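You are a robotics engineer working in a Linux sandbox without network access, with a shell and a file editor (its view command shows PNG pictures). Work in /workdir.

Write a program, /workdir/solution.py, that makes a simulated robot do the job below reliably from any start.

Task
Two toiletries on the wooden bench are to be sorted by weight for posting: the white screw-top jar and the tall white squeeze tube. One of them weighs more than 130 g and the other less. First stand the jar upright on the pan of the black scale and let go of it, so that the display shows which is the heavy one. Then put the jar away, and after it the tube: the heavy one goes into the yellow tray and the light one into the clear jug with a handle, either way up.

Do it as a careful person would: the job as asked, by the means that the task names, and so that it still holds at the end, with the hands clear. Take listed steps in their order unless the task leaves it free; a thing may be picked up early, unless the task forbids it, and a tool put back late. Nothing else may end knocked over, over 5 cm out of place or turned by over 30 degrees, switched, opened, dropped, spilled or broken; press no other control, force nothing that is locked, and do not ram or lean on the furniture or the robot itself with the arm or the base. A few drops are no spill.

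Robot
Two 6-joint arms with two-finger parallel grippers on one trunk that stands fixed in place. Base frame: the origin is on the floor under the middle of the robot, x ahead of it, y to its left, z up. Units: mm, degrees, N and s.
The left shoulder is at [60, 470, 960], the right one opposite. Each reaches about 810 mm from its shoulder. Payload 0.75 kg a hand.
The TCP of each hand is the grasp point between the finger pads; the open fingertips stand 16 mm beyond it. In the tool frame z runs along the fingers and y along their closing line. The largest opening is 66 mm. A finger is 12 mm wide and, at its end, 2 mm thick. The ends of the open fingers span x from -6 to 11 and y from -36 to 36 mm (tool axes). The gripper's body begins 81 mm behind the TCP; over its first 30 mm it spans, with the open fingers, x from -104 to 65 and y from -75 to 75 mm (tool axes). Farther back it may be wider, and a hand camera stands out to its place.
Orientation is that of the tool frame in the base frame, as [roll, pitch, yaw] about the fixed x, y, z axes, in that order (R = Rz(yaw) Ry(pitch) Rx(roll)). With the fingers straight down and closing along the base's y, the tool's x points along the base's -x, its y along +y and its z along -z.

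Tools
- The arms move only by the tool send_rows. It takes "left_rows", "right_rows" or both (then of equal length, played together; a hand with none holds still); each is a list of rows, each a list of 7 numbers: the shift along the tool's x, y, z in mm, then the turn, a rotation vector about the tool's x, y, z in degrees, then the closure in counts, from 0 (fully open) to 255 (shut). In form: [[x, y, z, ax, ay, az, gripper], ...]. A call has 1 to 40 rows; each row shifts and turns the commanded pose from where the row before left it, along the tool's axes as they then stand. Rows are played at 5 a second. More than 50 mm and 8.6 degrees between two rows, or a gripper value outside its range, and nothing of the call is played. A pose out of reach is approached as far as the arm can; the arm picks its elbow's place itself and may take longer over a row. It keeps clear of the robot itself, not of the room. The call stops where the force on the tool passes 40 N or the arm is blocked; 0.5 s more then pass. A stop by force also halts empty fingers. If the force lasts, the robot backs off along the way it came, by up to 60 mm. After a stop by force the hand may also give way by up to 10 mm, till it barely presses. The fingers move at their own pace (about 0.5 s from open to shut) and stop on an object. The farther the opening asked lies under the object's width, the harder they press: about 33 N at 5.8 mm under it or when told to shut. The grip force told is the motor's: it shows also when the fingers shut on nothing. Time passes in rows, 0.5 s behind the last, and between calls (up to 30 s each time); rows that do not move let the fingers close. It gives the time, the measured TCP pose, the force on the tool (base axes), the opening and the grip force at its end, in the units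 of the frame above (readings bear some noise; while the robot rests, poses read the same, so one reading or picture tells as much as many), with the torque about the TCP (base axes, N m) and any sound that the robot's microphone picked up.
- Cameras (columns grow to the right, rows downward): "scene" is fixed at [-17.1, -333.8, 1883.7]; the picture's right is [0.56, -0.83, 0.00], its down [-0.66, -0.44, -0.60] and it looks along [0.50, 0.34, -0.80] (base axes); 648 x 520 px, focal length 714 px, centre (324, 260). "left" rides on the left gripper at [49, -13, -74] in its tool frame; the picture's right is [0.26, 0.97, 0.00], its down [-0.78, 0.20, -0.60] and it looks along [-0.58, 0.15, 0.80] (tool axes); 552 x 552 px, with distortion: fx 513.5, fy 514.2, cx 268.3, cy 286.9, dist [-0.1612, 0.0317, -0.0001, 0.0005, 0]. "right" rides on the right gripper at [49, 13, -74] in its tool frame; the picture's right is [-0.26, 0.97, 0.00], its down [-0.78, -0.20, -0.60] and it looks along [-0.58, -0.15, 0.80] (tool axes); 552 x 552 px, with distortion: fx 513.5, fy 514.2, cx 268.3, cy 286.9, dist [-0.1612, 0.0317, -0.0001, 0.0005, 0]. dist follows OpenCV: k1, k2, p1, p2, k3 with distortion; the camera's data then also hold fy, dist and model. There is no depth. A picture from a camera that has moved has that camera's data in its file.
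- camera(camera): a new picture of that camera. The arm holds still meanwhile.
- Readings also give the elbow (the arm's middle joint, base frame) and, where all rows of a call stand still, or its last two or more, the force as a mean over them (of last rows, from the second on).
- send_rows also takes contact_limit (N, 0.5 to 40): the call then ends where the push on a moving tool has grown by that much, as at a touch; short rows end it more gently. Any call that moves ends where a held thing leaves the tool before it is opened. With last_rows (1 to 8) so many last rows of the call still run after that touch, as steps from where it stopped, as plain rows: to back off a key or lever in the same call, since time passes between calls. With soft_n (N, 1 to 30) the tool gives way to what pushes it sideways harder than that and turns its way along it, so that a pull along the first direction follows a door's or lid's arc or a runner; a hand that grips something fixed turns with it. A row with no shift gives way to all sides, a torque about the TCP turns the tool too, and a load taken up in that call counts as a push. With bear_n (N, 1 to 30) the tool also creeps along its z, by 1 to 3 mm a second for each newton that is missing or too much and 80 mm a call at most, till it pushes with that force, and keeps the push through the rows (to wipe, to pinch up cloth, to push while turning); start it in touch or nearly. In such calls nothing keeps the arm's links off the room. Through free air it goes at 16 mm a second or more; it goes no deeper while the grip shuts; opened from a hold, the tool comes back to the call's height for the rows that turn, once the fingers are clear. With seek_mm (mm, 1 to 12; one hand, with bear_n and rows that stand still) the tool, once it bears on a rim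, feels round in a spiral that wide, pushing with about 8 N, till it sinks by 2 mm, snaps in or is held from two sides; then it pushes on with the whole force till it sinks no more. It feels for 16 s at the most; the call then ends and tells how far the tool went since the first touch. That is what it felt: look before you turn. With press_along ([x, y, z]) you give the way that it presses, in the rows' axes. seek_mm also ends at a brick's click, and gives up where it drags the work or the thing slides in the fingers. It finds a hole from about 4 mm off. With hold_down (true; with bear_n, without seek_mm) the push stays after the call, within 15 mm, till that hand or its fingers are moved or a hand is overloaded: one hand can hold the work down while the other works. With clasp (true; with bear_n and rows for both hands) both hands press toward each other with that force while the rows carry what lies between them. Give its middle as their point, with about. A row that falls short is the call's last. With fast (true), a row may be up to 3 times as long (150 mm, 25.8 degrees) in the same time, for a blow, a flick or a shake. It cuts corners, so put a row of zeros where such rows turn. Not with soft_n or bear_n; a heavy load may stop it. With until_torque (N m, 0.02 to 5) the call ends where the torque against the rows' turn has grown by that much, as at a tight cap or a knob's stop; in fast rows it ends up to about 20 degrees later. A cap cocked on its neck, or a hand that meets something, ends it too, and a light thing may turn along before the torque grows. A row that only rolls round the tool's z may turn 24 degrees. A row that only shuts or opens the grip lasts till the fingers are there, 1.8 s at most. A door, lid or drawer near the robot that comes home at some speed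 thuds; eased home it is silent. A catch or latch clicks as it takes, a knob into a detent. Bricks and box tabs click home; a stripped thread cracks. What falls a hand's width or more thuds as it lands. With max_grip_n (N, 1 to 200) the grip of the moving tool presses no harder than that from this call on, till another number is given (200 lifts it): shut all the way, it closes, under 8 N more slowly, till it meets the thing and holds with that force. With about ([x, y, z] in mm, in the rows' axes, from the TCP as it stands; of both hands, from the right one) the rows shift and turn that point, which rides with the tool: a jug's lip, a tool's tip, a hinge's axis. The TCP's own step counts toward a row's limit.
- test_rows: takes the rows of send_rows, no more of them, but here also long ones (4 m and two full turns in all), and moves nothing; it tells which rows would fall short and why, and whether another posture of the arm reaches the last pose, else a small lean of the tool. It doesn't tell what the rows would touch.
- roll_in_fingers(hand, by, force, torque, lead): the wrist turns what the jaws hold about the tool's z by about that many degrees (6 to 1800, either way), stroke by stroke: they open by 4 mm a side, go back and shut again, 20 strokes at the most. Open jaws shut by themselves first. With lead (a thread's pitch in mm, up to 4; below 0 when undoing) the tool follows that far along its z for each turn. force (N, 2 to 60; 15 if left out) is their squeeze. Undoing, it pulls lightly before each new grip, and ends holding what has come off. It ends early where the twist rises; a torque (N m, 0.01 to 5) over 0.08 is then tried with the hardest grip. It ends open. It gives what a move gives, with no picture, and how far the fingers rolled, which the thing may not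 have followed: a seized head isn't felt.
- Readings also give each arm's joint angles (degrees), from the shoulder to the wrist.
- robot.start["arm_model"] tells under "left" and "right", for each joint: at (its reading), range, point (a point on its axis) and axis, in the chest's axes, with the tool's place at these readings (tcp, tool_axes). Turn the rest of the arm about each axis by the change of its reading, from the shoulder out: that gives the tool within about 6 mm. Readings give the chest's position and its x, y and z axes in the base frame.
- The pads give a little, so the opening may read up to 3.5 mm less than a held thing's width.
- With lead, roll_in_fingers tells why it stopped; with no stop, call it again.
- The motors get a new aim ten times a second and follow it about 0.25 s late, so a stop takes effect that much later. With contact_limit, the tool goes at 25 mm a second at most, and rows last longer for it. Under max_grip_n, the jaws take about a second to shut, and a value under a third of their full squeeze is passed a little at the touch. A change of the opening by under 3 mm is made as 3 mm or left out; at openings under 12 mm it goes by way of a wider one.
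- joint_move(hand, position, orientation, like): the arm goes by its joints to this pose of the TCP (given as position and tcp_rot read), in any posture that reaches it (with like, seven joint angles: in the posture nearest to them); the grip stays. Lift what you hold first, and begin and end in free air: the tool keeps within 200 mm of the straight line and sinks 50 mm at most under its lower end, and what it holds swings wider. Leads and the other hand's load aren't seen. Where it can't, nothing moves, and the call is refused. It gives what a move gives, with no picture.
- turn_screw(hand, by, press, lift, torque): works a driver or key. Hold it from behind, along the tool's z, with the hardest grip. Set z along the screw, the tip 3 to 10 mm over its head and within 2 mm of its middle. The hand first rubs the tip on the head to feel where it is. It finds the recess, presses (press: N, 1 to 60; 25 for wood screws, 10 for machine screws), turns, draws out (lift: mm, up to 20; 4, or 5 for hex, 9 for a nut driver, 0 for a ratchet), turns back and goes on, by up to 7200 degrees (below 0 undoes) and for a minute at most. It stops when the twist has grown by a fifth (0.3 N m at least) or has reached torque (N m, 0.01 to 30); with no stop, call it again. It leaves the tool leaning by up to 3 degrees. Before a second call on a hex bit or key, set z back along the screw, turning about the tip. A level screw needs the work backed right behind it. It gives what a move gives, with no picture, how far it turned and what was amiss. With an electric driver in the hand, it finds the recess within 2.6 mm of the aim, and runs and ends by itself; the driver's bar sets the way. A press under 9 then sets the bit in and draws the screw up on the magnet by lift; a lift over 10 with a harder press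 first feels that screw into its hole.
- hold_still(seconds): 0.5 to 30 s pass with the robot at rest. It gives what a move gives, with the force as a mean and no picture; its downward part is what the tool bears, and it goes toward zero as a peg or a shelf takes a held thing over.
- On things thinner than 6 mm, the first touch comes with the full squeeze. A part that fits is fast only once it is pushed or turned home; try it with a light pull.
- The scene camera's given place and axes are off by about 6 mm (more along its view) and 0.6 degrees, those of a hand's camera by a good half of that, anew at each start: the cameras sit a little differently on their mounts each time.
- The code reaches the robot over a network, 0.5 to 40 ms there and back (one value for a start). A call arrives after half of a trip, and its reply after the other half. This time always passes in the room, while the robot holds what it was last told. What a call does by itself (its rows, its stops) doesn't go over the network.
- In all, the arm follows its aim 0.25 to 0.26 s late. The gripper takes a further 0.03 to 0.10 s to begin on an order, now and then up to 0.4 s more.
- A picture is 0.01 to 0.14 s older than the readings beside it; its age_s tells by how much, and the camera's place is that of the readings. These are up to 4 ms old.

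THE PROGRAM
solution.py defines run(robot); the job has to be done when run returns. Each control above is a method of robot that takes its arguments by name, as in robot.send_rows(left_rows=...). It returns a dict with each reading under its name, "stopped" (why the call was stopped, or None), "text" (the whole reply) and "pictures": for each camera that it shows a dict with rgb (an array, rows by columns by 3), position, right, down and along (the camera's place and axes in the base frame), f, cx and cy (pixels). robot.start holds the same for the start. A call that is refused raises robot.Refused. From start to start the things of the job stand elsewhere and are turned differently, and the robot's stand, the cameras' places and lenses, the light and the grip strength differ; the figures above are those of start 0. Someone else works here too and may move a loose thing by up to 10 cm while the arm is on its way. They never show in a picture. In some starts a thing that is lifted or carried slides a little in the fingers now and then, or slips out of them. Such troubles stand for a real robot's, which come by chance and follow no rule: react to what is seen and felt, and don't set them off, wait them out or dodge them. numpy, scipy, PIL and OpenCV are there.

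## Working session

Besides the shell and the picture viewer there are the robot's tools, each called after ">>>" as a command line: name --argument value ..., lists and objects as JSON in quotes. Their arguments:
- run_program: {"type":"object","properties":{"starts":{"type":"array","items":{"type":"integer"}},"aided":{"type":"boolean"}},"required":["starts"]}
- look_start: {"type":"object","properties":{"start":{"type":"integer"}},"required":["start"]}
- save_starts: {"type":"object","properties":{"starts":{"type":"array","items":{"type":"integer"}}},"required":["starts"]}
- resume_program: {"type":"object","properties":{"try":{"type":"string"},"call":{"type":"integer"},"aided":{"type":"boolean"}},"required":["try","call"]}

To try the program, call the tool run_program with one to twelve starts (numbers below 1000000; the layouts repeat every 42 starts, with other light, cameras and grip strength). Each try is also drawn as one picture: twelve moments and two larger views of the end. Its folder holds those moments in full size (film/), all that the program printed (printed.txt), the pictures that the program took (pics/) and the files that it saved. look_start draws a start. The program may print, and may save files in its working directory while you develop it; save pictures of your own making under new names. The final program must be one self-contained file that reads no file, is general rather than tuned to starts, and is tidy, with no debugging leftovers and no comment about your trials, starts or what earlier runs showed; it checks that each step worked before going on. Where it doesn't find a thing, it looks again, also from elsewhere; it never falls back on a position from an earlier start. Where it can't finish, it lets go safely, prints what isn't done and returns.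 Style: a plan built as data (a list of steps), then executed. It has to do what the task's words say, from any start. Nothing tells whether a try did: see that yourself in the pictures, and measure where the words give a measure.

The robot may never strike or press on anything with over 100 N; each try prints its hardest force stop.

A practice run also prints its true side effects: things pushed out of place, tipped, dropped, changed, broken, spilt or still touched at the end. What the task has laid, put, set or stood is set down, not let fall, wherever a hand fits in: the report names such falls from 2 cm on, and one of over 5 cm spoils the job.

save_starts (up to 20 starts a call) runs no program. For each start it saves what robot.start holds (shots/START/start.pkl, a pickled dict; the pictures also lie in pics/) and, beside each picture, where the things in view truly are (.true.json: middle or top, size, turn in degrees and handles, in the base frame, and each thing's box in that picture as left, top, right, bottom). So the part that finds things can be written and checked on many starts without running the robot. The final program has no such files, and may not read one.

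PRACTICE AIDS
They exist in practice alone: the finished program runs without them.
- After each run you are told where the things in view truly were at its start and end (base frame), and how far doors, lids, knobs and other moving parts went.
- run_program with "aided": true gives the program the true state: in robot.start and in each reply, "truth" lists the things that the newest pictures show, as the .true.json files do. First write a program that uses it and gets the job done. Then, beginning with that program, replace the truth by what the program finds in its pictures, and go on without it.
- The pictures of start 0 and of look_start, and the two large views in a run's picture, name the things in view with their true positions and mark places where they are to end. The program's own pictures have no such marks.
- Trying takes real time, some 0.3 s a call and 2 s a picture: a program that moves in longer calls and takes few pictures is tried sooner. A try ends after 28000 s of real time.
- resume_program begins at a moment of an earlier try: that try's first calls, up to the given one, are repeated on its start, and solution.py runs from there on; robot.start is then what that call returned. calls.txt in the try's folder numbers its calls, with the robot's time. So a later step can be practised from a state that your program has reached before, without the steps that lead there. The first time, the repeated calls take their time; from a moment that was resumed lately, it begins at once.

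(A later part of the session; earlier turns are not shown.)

>>> run_program --starts '[124,125,126,127,128,129,130,131,132,133,134,135]'

```text
start 124: the program ran to its end; ended at 187 s after 142 calls; force stops 0; side effects: none; picture: runs/030_start124/film.png
truly, at the start (base frame, mm): vitamin jar middle [410.0, -50.0, 951.0], turned 90.0 degrees; dosing scale pan top [598.0, 20.0, 918.0], turned -90.0 degrees; pocket finds tray inside top [520.0, -180.0, 904.0], turned -180.0 degrees; hand cream tube middle [400.0, 90.0, 990.0], turned 90.0 degrees; measuring jug middle [520.0, 198.0, 963.0], turned 90.0 degrees; door key middle [340.0, 460.0, 901.0], turned 130.0 degrees; coin middle [340.0, 520.0, 901.0], turned 90.0 degrees; coat button middle [340.0, 590.0, 902.0], turned 90.0 degrees; sorting bench right drawer middle [499.0, 437.0, 781.0], slid to 0.0 (shut 0.0, open 336.0); pocket finds tray middle [520.0, -180.0, 920.0], turned -180.0 degrees; ultraviolet steriliser start button middle [662.0, 390.0, 918.0], slid to -0.0 (shut 0.0, open 3.0); toothbrush middle [564.0, 732.0, 906.0], turned -158.0 degrees
truly, at the end (base frame, mm): vitamin jar middle [524.0, -181.0, 955.0], turned 79.0 degrees; dosing scale pan top [598.0, 20.0, 918.0], turned -90.0 degrees; pocket finds tray inside top [520.0, -180.0, 904.0], turned 180.0 degrees; hand cream tube middle [523.0, 218.0, 994.0], turned 150.0 degrees; measuring jug middle [520.0, 198.0, 963.0], turned 90.0 degrees; coat button middle [340.0, 590.0, 902.0], turned 90.0 degrees; coin middle [340.0, 520.0, 901.0], turned 90.0 degrees; clothes peg jaw middle [338.0, 899.0, 905.0], turned to -0.0 degrees (shut 0.0, open 20.0); door key middle [340.0, 460.0, 901.0], turned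 130.0 degrees; clothes peg jaw middle [338.0, 999.0, 905.0], turned to -0.0 degrees (shut 0.0, open 20.0)
truly, parts that move: sorting bench right drawer slides from 0 (shut) to 336 (open) mm: 0 at the start, 0 to 0 on the way, 0 at the end; ultraviolet steriliser start button slides from 0 (shut) to 3 (open) mm: -0 at the start, -0 to -0 on the way, -0 at the end; clothes peg jaw turns from 0 (shut) to 20 (open) degrees: -0 at the start, -0 to -0 on the way, -0 at the end; clothes peg jaw turns from 0 (shut) to 20 (open) degrees: -0 at the start, -0 to -0 on the way, -0 at the end; dosing scale tare button slides from 0 (shut) to 2 (open) mm: -0 at the start, -0 to -0 on the way, -0 at the end; sorting bench far right drawer slides from 0 (shut) to 336 (open) mm: 0 at the start, 0 to 0 on the way, 0 at the end; travel soap case lid turns from 0 (shut) to 120 (open) degrees: -0 at the start, -0 to -0 on the way, -0 at the end; clothes peg jaw turns from 0 (shut) to 20 (open) degrees: -0 at the start, -0 to -0 on the way, -0 at the end
The scale shows 161 g for the jar.
Setback at 'put the tube away': the tube slid in the fingers
Done: the jar is in the tray, the tube is in the jug

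start 125: the program ran to its end; ended at 188 s after 120 calls; force stops 0; side effects: none; picture: runs/030_start125/film.png
truly, at the start (base frame, mm): vitamin jar middle [460.0, 0.0, 951.0], turned 90.0 degrees; dosing scale pan top [648.0, 70.0, 918.0], turned -90.0 degrees; pocket finds tray inside top [570.0, -130.0, 904.0], turned -180.0 degrees; hand cream tube middle [450.0, 140.0, 990.0], turned 90.0 degrees; measuring jug middle [570.0, 248.0, 963.0], turned 90.0 degrees; vitamin jar lid middle [460.0, 0.0, 998.0], turned 90.0 degrees; dosing scale tare button middle [544.0, 15.0, 919.0], slid to -0.0 (shut 0.0, open 2.0); door key middle [390.0, 510.0, 901.0], turned 130.0 degrees
truly, at the end (base frame, mm): vitamin jar middle [592.0, -130.0, 955.0], turned 65.0 degrees; dosing scale pan top [648.0, 70.0, 918.0], turned -90.0 degrees; pocket finds tray inside top [570.0, -130.0, 904.0], turned 180.0 degrees; hand cream tube middle [571.0, 270.0, 994.0], turned 156.0 degrees; measuring jug middle [570.0, 248.0, 963.0], turned 90.0 degrees; coat button middle [390.0, 640.0, 902.0], turned 90.0 degrees; coin middle [390.0, 570.0, 901.0], turned 90.0 degrees; door key middle [390.0, 510.0, 901.0], turned 130.0 degrees; clothes peg middle [378.0, 949.0, 905.0], turned 101.0 degrees
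truly, parts that move: dosing scale tare button slides from 0 (shut) to 2 (open) mm: -0 at the start, -0 to -0 on the way, -0 at the end; sorting bench far right drawer slides from 0 (shut) to 336 (open) mm: 0 at the start, 0 to 0 on the way, 0 at the end; travel soap case lid turns from 0 (shut) to 120 (open) degrees: -0 at the start, -0 to -0 on the way, -0 at the end; mending chest elastic drawer slides from 0 (shut) to 125 (open) mm: 0 at the start, 0 to 0 on the way, 0 at the end; mending chest ribbon drawer slides from 0 (shut) to 125 (open) mm: 0 at the start, 0 to 0 on the way, 0 at the end; hand vacuum power button slides from 0 (shut) to 2 (open) mm: -0 at the start, -0 to -0 on the way, -0 at the end; sorting bench right drawer slides from 0 (shut) to 336 (open) mm: 0 at the start, 0 to 0 on the way, 0 at the end; ultraviolet steriliser lid turns from 0 (shut) to 100 (open) degrees: -0 at the start, -0 to -0 on the way, -0 at the end
The scale shows 161 g for the jar.
Done: the jar is in the tray, the tube is in the jug

start 126: the program ran to its end; ended at 144 s after 115 calls; force stops 0; side effects: none; picture: runs/030_start126/film.png
truly, at the start (base frame, mm): vitamin jar middle [410.0, -150.0, 951.0], turned 90.0 degrees; dosing scale pan top [598.0, -80.0, 918.0], turned -90.0 degrees; pocket finds tray inside top [520.0, -280.0, 904.0], turned -180.0 degrees; hand cream tube middle [400.0, -10.0, 990.0], turned 90.0 degrees; measuring jug middle [520.0, 98.0, 963.0], turned 90.0 degrees; coat button middle [340.0, 490.0, 902.0], turned 90.0 degrees; coin middle [340.0, 420.0, 901.0], turned 90.0 degrees; door key middle [340.0, 360.0, 901.0], turned 130.0 degrees; vitamin jar lid middle [410.0, -150.0, 998.0], turned 90.0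 degrees; pocket finds tray middle [520.0, -280.0, 920.0], turned -180.0 degrees; toothbrush middle [564.0, 632.0, 906.0], turned -158.0 degrees; clothes peg middle [328.0, 799.0, 905.0], turned 101.0 degrees; clothes peg jaw middle [338.0, 799.0, 905.0], turned to -0.0 degrees (shut 0.0, open 20.0); hot towel cabinet power button middle [637.0, 640.0, 927.0], slid to -0.0 (shut 0.0, open 3.0); sorting bench right drawer middle [499.0, 337.0, 781.0], slid to 0.0 (shut 0.0, open 336.0)
truly, at the end (base frame, mm): vitamin jar middle [522.0, -278.0, 955.0], turned 71.0 degrees; dosing scale pan top [598.0, -80.0, 918.0], turned -90.0 degrees; hand cream tube middle [523.0, 121.0, 994.0], turned 136.0 degrees; measuring jug middle [520.0, 98.0, 963.0], turned 90.0 degrees; clothes peg middle [328.0, 799.0, 905.0], turned 101.0 degrees; clothes peg jaw middle [338.0, 799.0, 905.0], turned to -0.0 degrees (shut 0.0, open 20.0); clothes peg middle [328.0, 899.0, 905.0], turned 95.0 degrees; clothes peg jaw middle [338.0, 899.0, 905.0], turned to -0.0 degrees (shut 0.0, open 20.0); coat button middle [340.0, 490.0, 902.0], turned 90.0 degrees; coin middle [340.0, 420.0, 901.0], turned 90.0 degrees; lint roller middle [400.0, 920.0, 926.0], turned 100.0 degrees; clothes peg jaw middle [338.0, 999.0, 905.0], turned to -0.0 degrees (shut 0.0, open 20.0)
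truly, parts that move: clothes peg jaw turns from 0 (shut) to 20 (open) degrees: -0 at the start, -0 to -0 on the way, -0 at the end; hot towel cabinet power button slides from 0 (shut) to 3 (open) mm: -0 at the start, -0 to -0 on the way, -0 at the end; sorting bench right drawer slides from 0 (shut) to 336 (open) mm: 0 at the start, 0 to 0 on the way, 0 at the end; clothes peg jaw turns from 0 (shut) to 20 (open) degrees: -0 at the start, -0 to -0 on the way, -0 at the end; clothes peg jaw turns from 0 (shut) to 20 (open) degrees: -0 at the start, -0 to -0 on the way, -0 at the end; clothes peg jaw turns from 0 (shut) to 20 (open) degrees: -0 at the start, -0 to -0 on the way, -0 at the end; dosing scale tare button slides from 0 (shut) to 2 (open) mm: -0 at the start, -0 to -0 on the way, -0 at the end; sorting bench far right drawer slides from 0 (shut) to 336 (open) mm: 0 at the start, 0 to 0 on the way, 0 at the end
The scale shows 161 g for the jar.
Done: the jar is in the tray, the tube is in the jug

start 127: the program ran to its end; ended at 199 s after 143 calls; force stops 0; side effects: none; picture: runs/030_start127/film.png
truly, at the start (base frame, mm): vitamin jar middle [410.0, -50.0, 951.0], turned 90.0 degrees; dosing scale pan top [598.0, 20.0, 918.0], turned -90.0 degrees; pocket finds tray inside top [520.0, -180.0, 904.0], turned -180.0 degrees; hand cream tube middle [400.0, 90.0, 990.0], turned 90.0 degrees; measuring jug middle [520.0, 198.0, 963.0], turned 90.0 degrees; door key middle [340.0, 460.0, 901.0], turned 130.0 degrees; coin middle [340.0, 520.0, 901.0], turned 90.0 degrees; coat button middle [340.0, 590.0, 902.0], turned 90.0 degrees; sorting bench right drawer middle [499.0, 437.0, 781.0], slid to 0.0 (shut 0.0,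 open 336.0); pocket finds tray middle [520.0, -180.0, 920.0], turned -180.0 degrees; ultraviolet steriliser start button middle [662.0, 390.0, 918.0], slid to -0.0 (shut 0.0, open 3.0); toothbrush middle [564.0, 732.0, 906.0], turned -158.0 degrees
truly, at the end (base frame, mm): vitamin jar middle [542.0, -180.0, 955.0], turned 112.0 degrees; dosing scale pan top [598.0, 20.0, 918.0], turned -90.0 degrees; pocket finds tray inside top [520.0, -180.0, 904.0], turned -180.0 degrees; hand cream tube middle [520.0, 222.0, 994.0], turned 149.0 degrees; measuring jug middle [520.0, 198.0, 963.0], turned 90.0 degrees
truly, parts that move: sorting bench right drawer slides from 0 (shut) to 336 (open) mm: 0 at the start, 0 to 0 on the way, 0 at the end; ultraviolet steriliser start button slides from 0 (shut) to 3 (open) mm: -0 at the start, -0 to -0 on the way, -0 at the end; dosing scale tare button slides from 0 (shut) to 2 (open) mm: -0 at the start, -0 to -0 on the way, -0 at the end; sorting bench far right drawer slides from 0 (shut) to 336 (open) mm: 0 at the start, 0 to 0 on the way, 0 at the end; travel soap case lid turns from 0 (shut) to 120 (open) degrees: -0 at the start, -0 to -0 on the way, -0 at the end; mending chest ribbon drawer slides from 0 (shut) to 125 (open) mm: 0 at the start, 0 to 0 on the way, 0 at the end; mending chest elastic drawer slides from 0 (shut) to 125 (open) mm: 0 at the start, 0 to 0 on the way, 0 at the end; mending chest pegs drawer slides from 0 (shut) to 125 (open) mm: 0 at the start, 0 to 0 on the way, 0 at the end
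The scale shows 161 g for the jar.
Setback at 'put the tube away': the tube slid in the fingers
Done: the jar is in the tray, the tube is in the jug

start 128: the program ran to its end; ended at 164 s after 120 calls; force stops 0; side effects: none; picture: runs/030_start128/film.png
truly, at the start (base frame, mm): vitamin jar middle [410.0, -50.0, 951.0], turned 90.0 degrees; dosing scale pan top [598.0, 20.0, 918.0], turned -90.0 degrees; pocket finds tray inside top [520.0, -180.0, 904.0], turned -180.0 degrees; hand cream tube middle [400.0, 90.0, 990.0], turned 90.0 degrees; measuring jug middle [520.0, 198.0, 963.0], turned 90.0 degrees; door key middle [340.0, 460.0, 901.0], turned 130.0 degrees; coin middle [340.0, 520.0, 901.0], turned 90.0 degrees; coat button middle [340.0, 590.0, 902.0], turned 90.0 degrees; sorting bench right drawer middle [499.0, 437.0, 781.0], slid to 0.0 (shut 0.0, open 336.0); ultraviolet steriliser start button middle [662.0, 390.0, 918.0], slid to -0.0 (shut 0.0, open 3.0); pocket finds tray middle [520.0, -180.0, 920.0], turned -180.0 degrees; toothbrush middle [564.0, 732.0, 906.0], turned -158.0 degrees
truly, at the end (base frame, mm): vitamin jar middle [542.0, -181.0, 955.0], turned 57.0 degrees; dosing scale pan top [598.0, 20.0, 918.0], turned -90.0 degrees; pocket finds tray inside top [520.0, -180.0, 904.0], turned -180.0 degrees; hand cream tube middle [521.0, 222.0, 994.0], turned 150.0 degrees; measuring jug middle [520.0, 198.0, 963.0], turned 90.0 degrees; coat button middle [340.0, 590.0, 902.0], turned 90.0 degrees; coin middle [340.0, 520.0, 901.0], turned 90.0 degrees; clothes peg middle [328.0, 899.0, 905.0], turned 101.0 degrees; door key middle [340.0, 460.0, 901.0], turned 130.0 degrees; clothes peg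 jaw middle [338.0, 999.0, 905.0], turned to -0.0 degrees (shut 0.0, open 20.0)
truly, parts that move: sorting bench right drawer slides from 0 (shut) to 336 (open) mm: 0 at the start, 0 to 0 on the way, 0 at the end; ultraviolet steriliser start button slides from 0 (shut) to 3 (open) mm: -0 at the start, -0 to -0 on the way, -0 at the end; clothes peg jaw turns from 0 (shut) to 20 (open) degrees: -0 at the start, -0 to -0 on the way, -0 at the end; dosing scale tare button slides from 0 (shut) to 2 (open) mm: -0 at the start, -0 to -0 on the way, -0 at the end; sorting bench far right drawer slides from 0 (shut) to 336 (open) mm: 0 at the start, 0 to 0 on the way, 0 at the end; travel soap case lid turns from 0 (shut) to 120 (open) degrees: -0 at the start, -0 to -0 on the way, -0 at the end; mending chest elastic drawer slides from 0 (shut) to 125 (open) mm: 0 at the start, 0 to 0 on the way, 0 at the end; mending chest ribbon drawer slides from 0 (shut) to 125 (open) mm: 0 at the start, 0 to 0 on the way, 0 at the end
The scale shows 161 g for the jar.
Done: the jar is in the tray, the tube is in the jug

start 129: the program ran to its end; ended at 176 s after 122 calls; force stops 0; side effects: none; picture: runs/030_start129/film.png
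truly, at the start (base frame, mm): vitamin jar middle [460.0, -50.0, 951.0], turned 90.0 degrees; dosing scale pan top [648.0, 20.0, 918.0], turned -90.0 degrees; pocket finds tray inside top [570.0, -180.0, 904.0], turned -180.0 degrees; hand cream tube middle [450.0, 90.0, 990.0], turned 90.0 degrees; measuring jug middle [570.0, 198.0, 963.0], turned 90.0 degrees; door key middle [390.0, 460.0, 901.0], turned 130.0 degrees; coin middle [390.0, 520.0, 901.0], turned 90.0 degrees; coat button middle [390.0, 590.0, 902.0], turned 90.0 degrees
truly, at the end (base frame, mm): vitamin jar middle [592.0, -180.0, 955.0], turned 97.0 degrees; dosing scale pan top [648.0, 20.0, 918.0], turned -90.0 degrees; pocket finds tray inside top [570.0, -180.0, 904.0], turned -180.0 degrees; hand cream tube middle [569.0, 221.0, 994.0], turned 149.0 degrees; measuring jug middle [570.0, 198.0, 963.0], turned 90.0 degrees
truly, parts that move: dosing scale tare button slides from 0 (shut) to 2 (open) mm: -0 at the start, -0 to -0 on the way, -0 at the end; sorting bench far right drawer slides from 0 (shut) to 336 (open) mm: 0 at the start, 0 to 0 on the way, 0 at the end; travel soap case lid turns from 0 (shut) to 120 (open) degrees: -0 at the start, -0 to -0 on the way, -0 at the end; hand vacuum power button slides from 0 (shut) to 2 (open) mm: -0 at the start, -0 to -0 on the way, -0 at the end; mending chest ribbon drawer slides from 0 (shut) to 125 (open) mm: 0 at the start, 0 to 0 on the way, 0 at the end; mending chest elastic drawer slides from 0 (shut) to 125 (open) mm: 0 at the start, 0 to 0 on the way, 0 at the end; mending chest thimbles drawer slides from 0 (shut) to 125 (open) mm: 0 at the start, 0 to 0 on the way, 0 at the end; ultraviolet steriliser start button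 slides from 0 (shut) to 3 (open) mm: -0 at the start, -0 to -0 on the way, -0 at the end
The scale shows 161 g for the jar.
Done: the jar is in the tray, the tube is in the jug

start 130: the program ran to its end; ended at 161 s after 120 calls; force stops 0; side effects: none; picture: runs/030_start130/film.png
truly, at the start (base frame, mm): vitamin jar middle [410.0, -50.0, 951.0], turned 90.0 degrees; dosing scale pan top [598.0, 20.0, 918.0], turned -90.0 degrees; pocket finds tray inside top [520.0, -180.0, 904.0], turned -180.0 degrees; hand cream tube middle [400.0, 90.0, 990.0], turned 90.0 degrees; measuring jug middle [520.0, 198.0, 963.0], turned 90.0 degrees; door key middle [340.0, 460.0, 901.0], turned 130.0 degrees; coin middle [340.0, 520.0, 901.0], turned 90.0 degrees; coat button middle [340.0, 590.0, 902.0], turned 90.0 degrees; sorting bench right drawer middle [499.0, 437.0, 781.0], slid to 0.0 (shut 0.0, open 336.0); pocket finds tray middle [520.0, -180.0, 920.0], turned -180.0 degrees; ultraviolet steriliser start button middle [662.0, 390.0, 918.0], slid to -0.0 (shut 0.0, open 3.0); toothbrush middle [564.0, 732.0, 906.0], turned -158.0 degrees
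truly, at the end (base frame, mm): vitamin jar middle [522.0, -182.0, 955.0], turned 76.0 degrees; dosing scale pan top [598.0, 20.0, 918.0], turned -90.0 degrees; pocket finds tray inside top [520.0, -180.0, 904.0], turned -180.0 degrees; hand cream tube middle [521.0, 223.0, 994.0], turned 151.0 degrees; measuring jug middle [520.0, 198.0, 963.0], turned 90.0 degrees; coat button middle [340.0, 590.0, 902.0], turned 90.0 degrees; coin middle [340.0, 520.0, 901.0], turned 90.0 degrees; clothes peg jaw middle [338.0, 899.0, 905.0], turned to -0.0 degrees (shut 0.0, open 20.0); door key middle [340.0, 460.0, 901.0], turned 130.0 degrees; clothes peg jaw middle [338.0, 999.0, 905.0], turned to -0.0 degrees (shut 0.0, open 20.0)
truly, parts that move: sorting bench right drawer slides from 0 (shut) to 336 (open) mm: 0 at the start, 0 to 0 on the way, 0 at the end; ultraviolet steriliser start button slides from 0 (shut) to 3 (open) mm: -0 at the start, -0 to -0 on the way, -0 at the end; clothes peg jaw turns from 0 (shut) to 20 (open) degrees: -0 at the start, -0 to -0 on the way, -0 at the end; clothes peg jaw turns from 0 (shut) to 20 (open) degrees: -0 at the start, -0 to -0 on the way, -0 at the end; dosing scale tare button slides from 0 (shut) to 2 (open) mm: -0 at the start, -0 to -0 on the way, -0 at the end; sorting bench far right drawer slides from 0 (shut) to 336 (open) mm: 0 at the start, 0 to 0 on the way, 0 at the end; travel soap case lid turns from 0 (shut) to 120 (open) degrees: -0 at the start, -0 to -0 on the way, -0 at the end; clothes peg jaw turns from 0 (shut) to 20 (open) degrees: -0 at the start, -0 to -0 on the way, -0 at the end
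The scale shows 161 g for the jar.
Done: the jar is in the tray, the tube is in the jug

start 131: the program ran to its end; ended at 225 s after 170 calls; force stops 0; side effects: none; picture: runs/030_start131/film.png
truly, at the start (base frame, mm): vitamin jar middle [410.0, -50.0, 951.0], turned 90.0 degrees; dosing scale pan top [598.0, 20.0, 918.0], turned -90.0 degrees; pocket finds tray inside top [520.0, -180.0, 904.0], turned -180.0 degrees; hand cream tube middle [400.0, 90.0, 990.0], turned 90.0 degrees; measuring jug middle [520.0, 198.0, 963.0], turned 90.0 degrees; door key middle [340.0, 460.0, 901.0], turned 130.0 degrees; coin middle [340.0, 520.0, 901.0], turned 90.0 degrees; coat button middle [340.0, 590.0, 902.0], turned 90.0 degrees; sorting bench right drawer middle [499.0, 437.0, 781.0], slid to 0.0 (shut 0.0, open 336.0); ultraviolet steriliser start button middle [662.0, 390.0, 918.0], slid to -0.0 (shut 0.0, open 3.0); pocket finds tray middle [520.0, -180.0, 920.0], turned -180.0 degrees; toothbrush middle [564.0, 732.0, 906.0], turned -158.0 degrees
truly, at the end (base frame, mm): vitamin jar middle [540.0, -177.0, 955.0], turned 58.0 degrees; dosing scale pan top [598.0, 20.0, 918.0], turned -90.0 degrees; pocket finds tray inside top [520.0, -180.0, 904.0], turned -180.0 degrees; hand cream tube middle [521.0, 221.0, 994.0], turned 150.0 degrees; measuring jug middle [520.0, 198.0, 963.0], turned 90.0 degrees; coin middle [340.0, 520.0, 901.0], turned 90.0 degrees; door key middle [340.0, 460.0, 901.0], turned 130.0 degrees
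truly, parts that move: sorting bench right drawer slides from 0 (shut) to 336 (open) mm: 0 at the start, 0 to 0 on the way, 0 at the end; ultraviolet steriliser start button slides from 0 (shut) to 3 (open) mm: -0 at the start, -0 to -0 on the way, -0 at the end; dosing scale tare button slides from 0 (shut) to 2 (open) mm: -0 at the start, -0 to -0 on the way, -0 at the end; sorting bench far right drawer slides from 0 (shut) to 336 (open) mm: 0 at the start, 0 to 0 on the way, 0 at the end; travel soap case lid turns from 0 (shut) to 120 (open) degrees: -0 at the start, -0 to -0 on the way, -0 at the end; mending chest elastic drawer slides from 0 (shut) to 125 (open) mm: 0 at the start, 0 to 0 on the way, 0 at the end; mending chest ribbon drawer slides from 0 (shut) to 125 (open) mm: 0 at the start, 0 to 0 on the way, 0 at the end; mending chest pegs drawer slides from 0 (shut) to 125 (open) mm: 0 at the start, 0 to 0 on the way, 0 at the end
Setback at 'stand the jar on the scale': the jar slid in the fingers
The scale shows 161 g for the jar.
Setback at 'put the jar away': the jar slid in the fingers
Done: the jar is in the tray, the tube is in the jug

start 132: the program ran to its end; ended at 212 s after 141 calls; force stops 0; side effects: none; picture: runs/030_start132/film.png
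truly, at the start (base frame, mm): vitamin jar middle [410.0, -50.0, 951.0], turned 90.0 degrees; dosing scale pan top [598.0, 20.0, 918.0], turned -90.0 degrees; pocket finds tray inside top [520.0, -180.0, 904.0], turned -180.0 degrees; hand cream tube middle [400.0, 90.0, 990.0], turned 90.0 degrees; measuring jug middle [520.0, 198.0, 963.0], turned 90.0 degrees; door key middle [340.0, 460.0, 901.0], turned 130.0 degrees; coin middle [340.0, 520.0, 901.0], turned 90.0 degrees; coat button middle [340.0, 590.0, 902.0], turned 90.0 degrees; sorting bench right drawer middle [499.0, 437.0, 781.0], slid to 0.0 (shut 0.0, open 336.0); pocket finds tray middle [520.0, -180.0, 920.0], turned -180.0 degrees; ultraviolet steriliser start button middle [662.0, 390.0, 918.0], slid to -0.0 (shut 0.0, open 3.0); toothbrush middle [564.0, 732.0, 906.0], turned -158.0 degrees
truly, at the end (base frame, mm): vitamin jar middle [523.0, -178.0, 955.0], turned -85.0 degrees; dosing scale pan top [598.0, 20.0, 918.0], turned -90.0 degrees; pocket finds tray inside top [520.0, -180.0, 904.0], turned 180.0 degrees; hand cream tube middle [522.0, 219.0, 994.0], turned 150.0 degrees; measuring jug middle [520.0, 198.0, 963.0], turned 90.0 degrees; coat button middle [340.0, 590.0, 902.0], turned 90.0 degrees; coin middle [340.0, 520.0, 901.0], turned 90.0 degrees; clothes peg middle [328.0, 899.0, 905.0], turned 101.0 degrees; door key middle [340.0, 460.0, 901.0], turned 130.0 degrees
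truly, parts that move: sorting bench right drawer slides from 0 (shut) to 336 (open) mm: 0 at the start, 0 to 0 on the way, 0 at the end; ultraviolet steriliser start button slides from 0 (shut) to 3 (open) mm: -0 at the start, -0 to -0 on the way, -0 at the end; dosing scale tare button slides from 0 (shut) to 2 (open) mm: -0 at the start, -0 to -0 on the way, -0 at the end; sorting bench far right drawer slides from 0 (shut) to 336 (open) mm: 0 at the start, 0 to 0 on the way, 0 at the end; travel soap case lid turns from 0 (shut) to 120 (open) degrees: -0 at the start, -0 to -0 on the way, -0 at the end; mending chest ribbon drawer slides from 0 (shut) to 125 (open) mm: 0 at the start, 0 to 0 on the way, 0 at the end; mending chest elastic drawer slides from 0 (shut) to 125 (open) mm: 0 at the start, 0 to 0 on the way, 0 at the end; mending chest pegs drawer slides from 0 (shut) to 125 (open) mm: 0 at the start, 0 to 0 on the way, 0 at the end
Setback at 'stand the jar on the scale': the right arm stopped in row 7 (right hand): the held thing left the tool; the commanded pose is now the measured one
The scale shows 161 g for the jar.
Done: the jar is in the tray, the tube is in the jug

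start 133: the program ran to its end; ended at 166 s after 118 calls; force stops 0; side effects: none; picture: runs/030_start133/film.png
truly, at the start (base frame, mm): vitamin jar middle [410.0, -50.0, 951.0], turned 90.0 degrees; dosing scale pan top [598.0, 20.0, 918.0], turned -90.0 degrees; pocket finds tray inside top [520.0, -180.0, 904.0], turned -180.0 degrees; hand cream tube middle [400.0, 90.0, 990.0], turned 90.0 degrees; measuring jug middle [520.0, 198.0, 963.0], turned 90.0 degrees; door key middle [340.0, 460.0, 901.0], turned 130.0 degrees; coin middle [340.0, 520.0, 901.0], turned 90.0 degrees; coat button middle [340.0, 590.0, 902.0], turned 90.0 degrees; sorting bench right drawer middle [499.0, 437.0, 781.0], slid to 0.0 (shut 0.0, open 336.0); pocket finds tray middle [520.0, -180.0, 920.0], turned -180.0 degrees; ultraviolet steriliser start button middle [662.0, 390.0, 918.0], slid to -0.0 (shut 0.0, open 3.0); toothbrush middle [564.0, 732.0, 906.0], turned -158.0 degrees
truly, at the end (base frame, mm): vitamin jar middle [543.0, -179.0, 955.0], turned 54.0 degrees; dosing scale pan top [598.0, 20.0, 918.0], turned -90.0 degrees; pocket finds tray inside top [520.0, -180.0, 904.0], turned -180.0 degrees; hand cream tube middle [522.0, 219.0, 994.0], turned 150.0 degrees; measuring jug middle [520.0, 198.0, 963.0], turned 90.0 degrees; coat button middle [340.0, 590.0, 902.0], turned 90.0 degrees; coin middle [340.0, 520.0, 901.0], turned 90.0 degrees; clothes peg middle [328.0, 899.0, 905.0], turned 101.0 degrees; door key middle [340.0, 460.0, 901.0], turned 130.0 degrees; clothes peg middle [328.0, 999.0, 905.0], turned 95.0 degrees
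truly, parts that move: sorting bench right drawer slides from 0 (shut) to 336 (open) mm: 0 at the start, 0 to 0 on the way, 0 at the end; ultraviolet steriliser start button slides from 0 (shut) to 3 (open) mm: -0 at the start, -0 to -0 on the way, -0 at the end; dosing scale tare button slides from 0 (shut) to 2 (open) mm: -0 at the start, -0 to -0 on the way, -0 at the end; sorting bench far right drawer slides from 0 (shut) to 336 (open) mm: 0 at the start, 0 to 0 on the way, 0 at the end; travel soap case lid turns from 0 (shut) to 120 (open) degrees: -0 at the start, -0 to -0 on the way, -0 at the end; hand vacuum power button slides from 0 (shut) to 2 (open) mm: -0 at the start, -0 to -0 on the way, -0 at the end; mending chest elastic drawer slides from 0 (shut) to 125 (open) mm: 0 at the start, 0 to 0 on the way, 0 at the end; ultraviolet steriliser lid turns from 0 (shut) to 100 (open) degrees: -0 at the start, -0 to -0 on the way, -0 at the end
The scale shows 161 g for the jar.
Done: the jar is in the tray, the tube is in the jug

start 134: the program ran to its end; ended at 206 s after 146 calls; force stops 0; side effects: none; picture: runs/030_start134/film.png
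truly, at the start (base frame, mm): vitamin jar middle [460.0, -50.0, 951.0], turned 90.0 degrees; dosing scale pan top [648.0, 20.0, 918.0], turned -90.0 degrees; pocket finds tray inside top [570.0, -180.0, 904.0], turned -180.0 degrees; hand cream tube middle [450.0, 90.0, 990.0], turned 90.0 degrees; measuring jug middle [570.0, 198.0, 963.0], turned 90.0 degrees; door key middle [390.0, 460.0, 901.0], turned 130.0 degrees; coin middle [390.0, 520.0, 901.0], turned 90.0 degrees; coat button middle [390.0, 590.0, 902.0], turned 90.0 degrees
truly, at the end (base frame, mm): vitamin jar middle [569.0, -180.0, 955.0], turned -176.0 degrees; dosing scale pan top [648.0, 20.0, 918.0], turned -90.0 degrees; pocket finds tray inside top [570.0, -180.0, 904.0], turned -180.0 degrees; hand cream tube middle [572.0, 226.0, 994.0], turned 145.0 degrees; measuring jug middle [570.0, 198.0, 963.0], turned 90.0 degrees; coat button middle [390.0, 590.0, 902.0], turned 90.0 degrees; coin middle [390.0, 520.0, 901.0], turned 90.0 degrees; clothes peg middle [378.0, 899.0, 905.0], turned 101.0 degrees; clothes peg jaw middle [388.0, 899.0, 905.0], turned to -0.0 degrees (shut 0.0, open 20.0); door key middle [390.0, 460.0, 901.0], turned 130.0 degrees
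truly, parts that move: clothes peg jaw turns from 0 (shut) to 20 (open) degrees: -0 at the start, -0 to -0 on the way, -0 at the end; dosing scale tare button slides from 0 (shut) to 2 (open) mm: -0 at the start, -0 to -0 on the way, -0 at the end; sorting bench far right drawer slides from 0 (shut) to 336 (open) mm: 0 at the start, 0 to 0 on the way, 0 at the end; travel soap case lid turns from 0 (shut) to 120 (open) degrees: -0 at the start, -0 to -0 on the way, -0 at the end; mending chest ribbon drawer slides from 0 (shut) to 125 (open) mm: 0 at the start, 0 to 0 on the way, 0 at the end; mending chest elastic drawer slides from 0 (shut) to 125 (open) mm: 0 at the start, 0 to 0 on the way, 0 at the end; ultraviolet steriliser start button slides from 0 (shut) to 3 (open) mm: -0 at the start, -0 to -0 on the way, -0 at the end; sorting bench right drawer slides from 0 (shut) to 336 (open) mm: 0 at the start, 0 to 0 on the way, 0 at the end
The scale shows 161 g for the jar.
Setback at 'put the tube away': the tube slid in the fingers
Done: the jar is in the tray, the tube is in the jug

start 135: the program ran to its end; ended at 158 s after 120 calls; force stops 0; side effects: none; picture: runs/030_start135/film.png
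truly, at the start (base frame, mm): vitamin jar middle [410.0, -50.0, 951.0], turned 90.0 degrees; dosing scale pan top [598.0, 20.0, 918.0], turned -90.0 degrees; pocket finds tray inside top [520.0, -180.0, 904.0], turned -180.0 degrees; hand cream tube middle [400.0, 90.0, 990.0], turned 90.0 degrees; measuring jug middle [520.0, 198.0, 963.0], turned 90.0 degrees; door key middle [340.0, 460.0, 901.0], turned 130.0 degrees; coin middle [340.0, 520.0, 901.0], turned 90.0 degrees; coat button middle [340.0, 590.0, 902.0], turned 90.0 degrees; sorting bench right drawer middle [499.0, 437.0, 781.0], slid to 0.0 (shut 0.0, open 336.0); pocket finds tray middle [520.0, -180.0, 920.0], turned -180.0 degrees; ultraviolet steriliser start button middle [662.0, 390.0, 918.0], slid to -0.0 (shut 0.0, open 3.0); toothbrush middle [564.0, 732.0, 906.0], turned -158.0 degrees
truly, at the end (base frame, mm): vitamin jar middle [545.0, -178.0, 955.0], turned 55.0 degrees; dosing scale pan top [598.0, 20.0, 918.0], turned -90.0 degrees; pocket finds tray inside top [520.0, -180.0, 904.0], turned -180.0 degrees; hand cream tube middle [522.0, 223.0, 994.0], turned 152.0 degrees; measuring jug middle [520.0, 198.0, 963.0], turned 90.0 degrees; coat button middle [340.0, 590.0, 902.0], turned 90.0 degrees; coin middle [340.0, 520.0, 901.0], turned 90.0 degrees; clothes peg middle [328.0, 899.0, 905.0], turned 101.0 degrees; clothes peg jaw middle [338.0, 899.0, 905.0], turned to -0.0 degrees (shut 0.0, open 20.0); door key middle [340.0, 460.0, 901.0], turned 130.0 degrees; clothes peg middle [328.0, 999.0, 905.0], turned 95.0 degrees
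truly, parts that move: sorting bench right drawer slides from 0 (shut) to 336 (open) mm: 0 at the start, 0 to 0 on the way, 0 at the end; ultraviolet steriliser start button slides from 0 (shut) to 3 (open) mm: -0 at the start, -0 to -0 on the way, -0 at the end; clothes peg jaw turns from 0 (shut) to 20 (open) degrees: -0 at the start, -0 to -0 on the way, -0 at the end; dosing scale tare button slides from 0 (shut) to 2 (open) mm: -0 at the start, -0 to -0 on the way, -0 at the end; sorting bench far right drawer slides from 0 (shut) to 336 (open) mm: 0 at the start, 0 to 0 on the way, 0 at the end; travel soap case lid turns from 0 (shut) to 120 (open) degrees: -0 at the start, -0 to -0 on the way, -0 at the end; hand vacuum power button slides from 0 (shut) to 2 (open) mm: -0 at the start, -0 to -0 on the way, -0 at the end; mending chest elastic drawer slides from 0 (shut) to 125 (open) mm: 0 at the start, 0 to 0 on the way, 0 at the end
The scale shows 161 g for the jar.
Done: the jar is in the tray, the tube is in the jug
```

View /workdir/runs/030_start132/film.png

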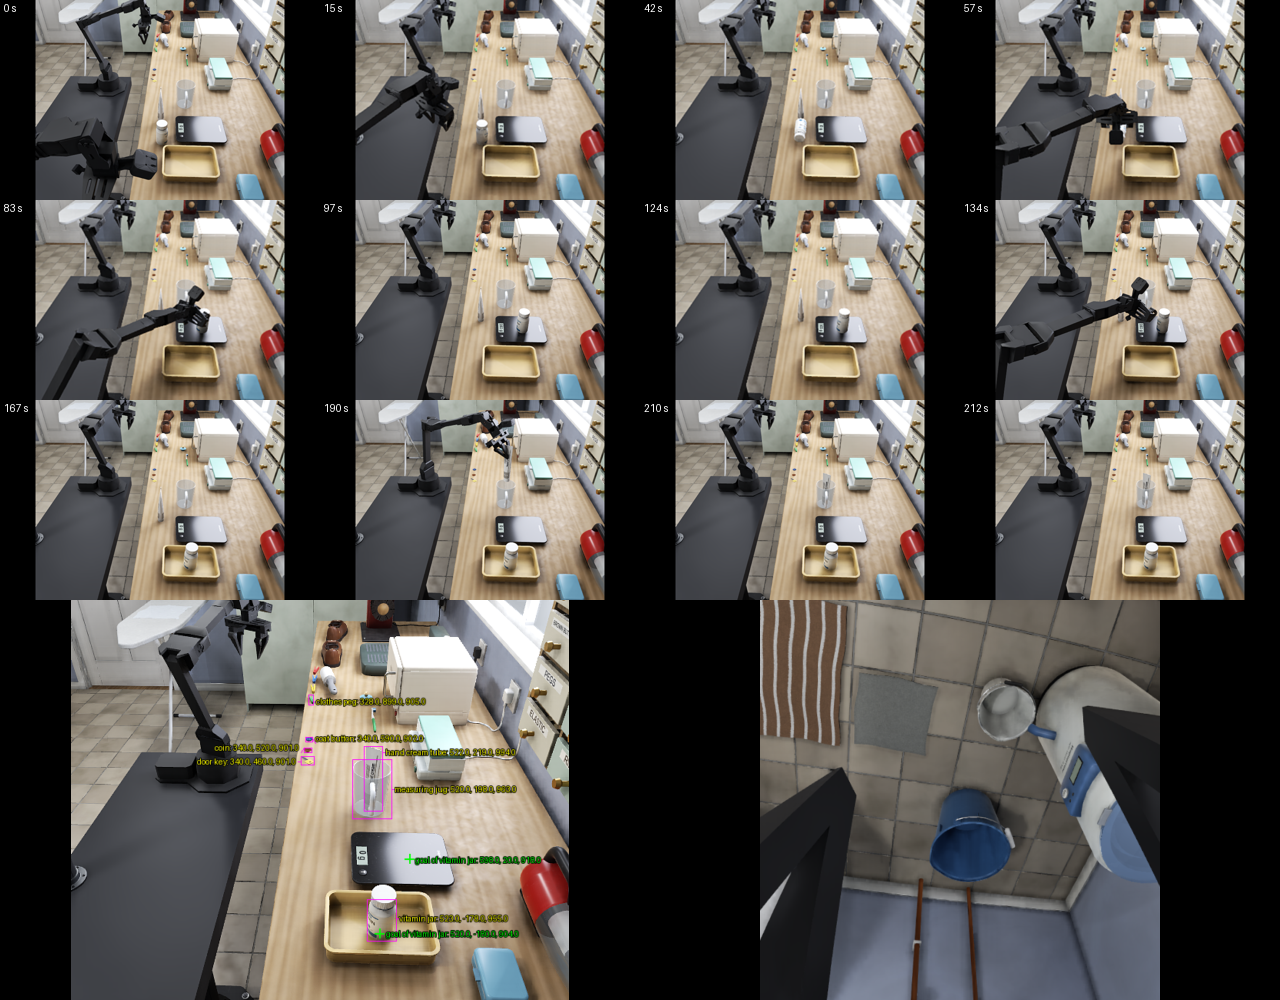

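View /workdir/runs/030_start134/film.png

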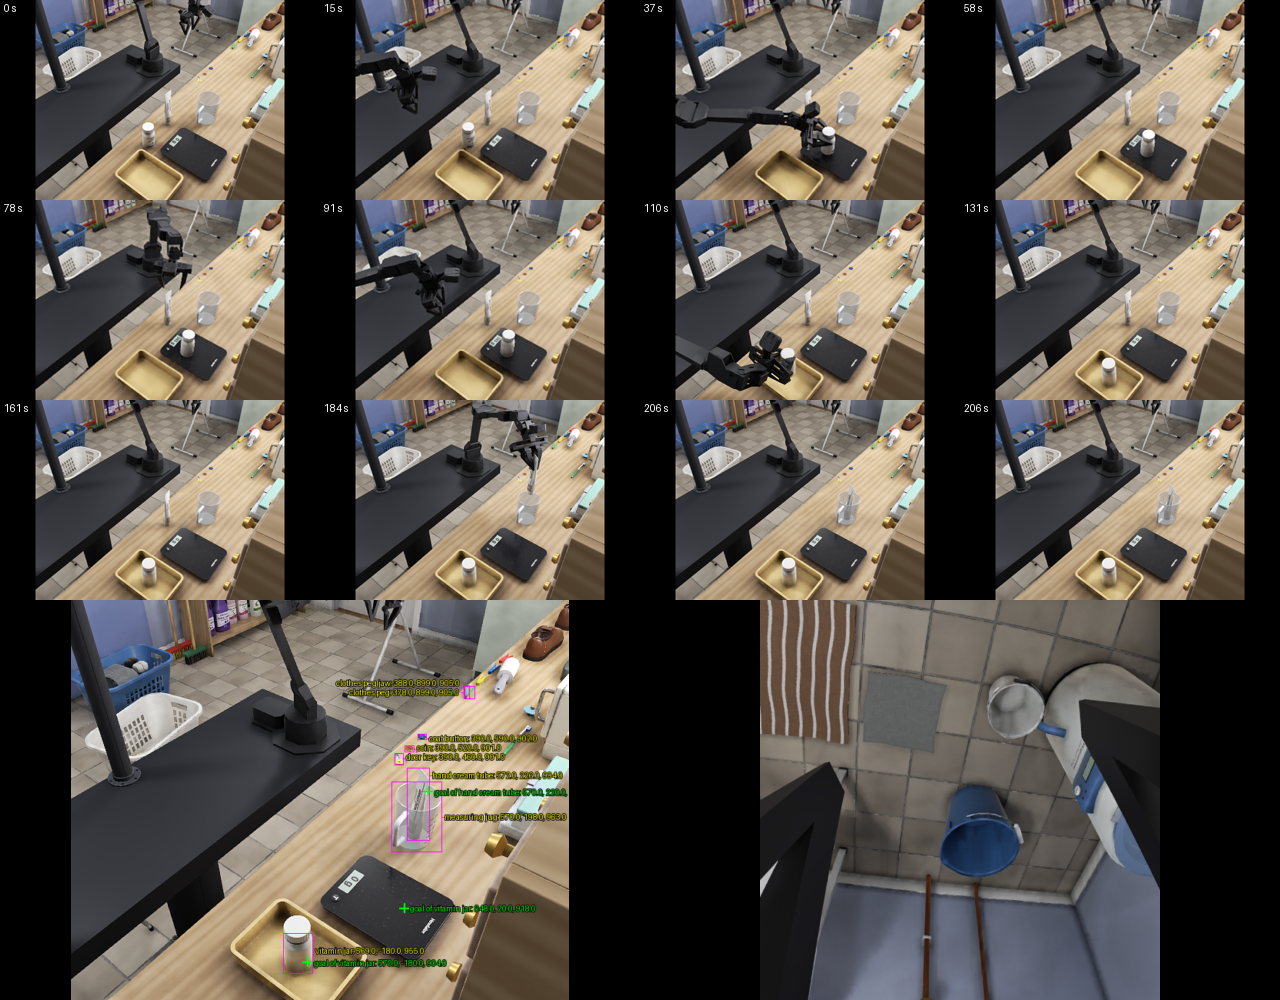

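```bash
cd /workdir/runs/030_start132 && ls . pics | head -70 | tr '\n' ' '; echo; sed -n 12,40p calls.txt | cut -c1-150
```

```text
.: calls.txt film film.png pics printed.txt solution.py  pics: 000_left.json 000_left.png 000_right.json 000_right.png 000_scene.json 000_scene.png 004_scene.json 004_scene.png 005_scene.json 005_scene.png 008_scene.json 008_scene.png 009_right.json 009_right.png 011_scene.json 011_scene.png 012_right.json 012_right.png 014_right.json 014_right.png 016_right.json 016_right.png 020_scene.json 020_scene.png 021_right.json 021_right.png 029_scene.json 029_scene.png 032_scene.json 032_scene.png 033_right.json 033_right.png 036_scene.json 036_scene.png 037_right.json 037_right.png 040_right.json 040_right.png 042_right.json 042_right.png 046_scene.json 046_scene.png 047_right.json 047_right.png 052_scene.json 052_scene.png 053_right.json 053_right.png 069_scene.json 069_scene.png 070_scene.json 070_scene.png 073_scene.json 073_scene.png 074_right.json 074_right.png 079_scene.json 079_scene.png 080_left.json 080_left.png 083_scene.json 
12 21.7 s camera
13 23.8 s send_rows
14 23.8 s camera
15 25.7 s send_rows
16 27.1 s send_rows
17 27.1 s camera
18 27.3 s camera
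19 30.6 s send_rows
20 32.2 s send_rows
21 34.3 s send_rows
22 35.9 s send_rows
23 42.2 s send_rows
24 42.3 s camera
25 48.6 s send_rows
26 48.7 s camera
27 48.9 s camera
28 57.2 s send_rows
29 57.3 s camera
30 57.4 s camera
31 59.0 s send_rows
32 59.8 s send_rows
33 59.8 s camera
34 61.8 s send_rows
35 61.8 s camera
36 63.7 s send_rows
37 65.3 s send_rows
38 65.3 s camera
39 65.5 s camera
40 75.2 s send_rows
```

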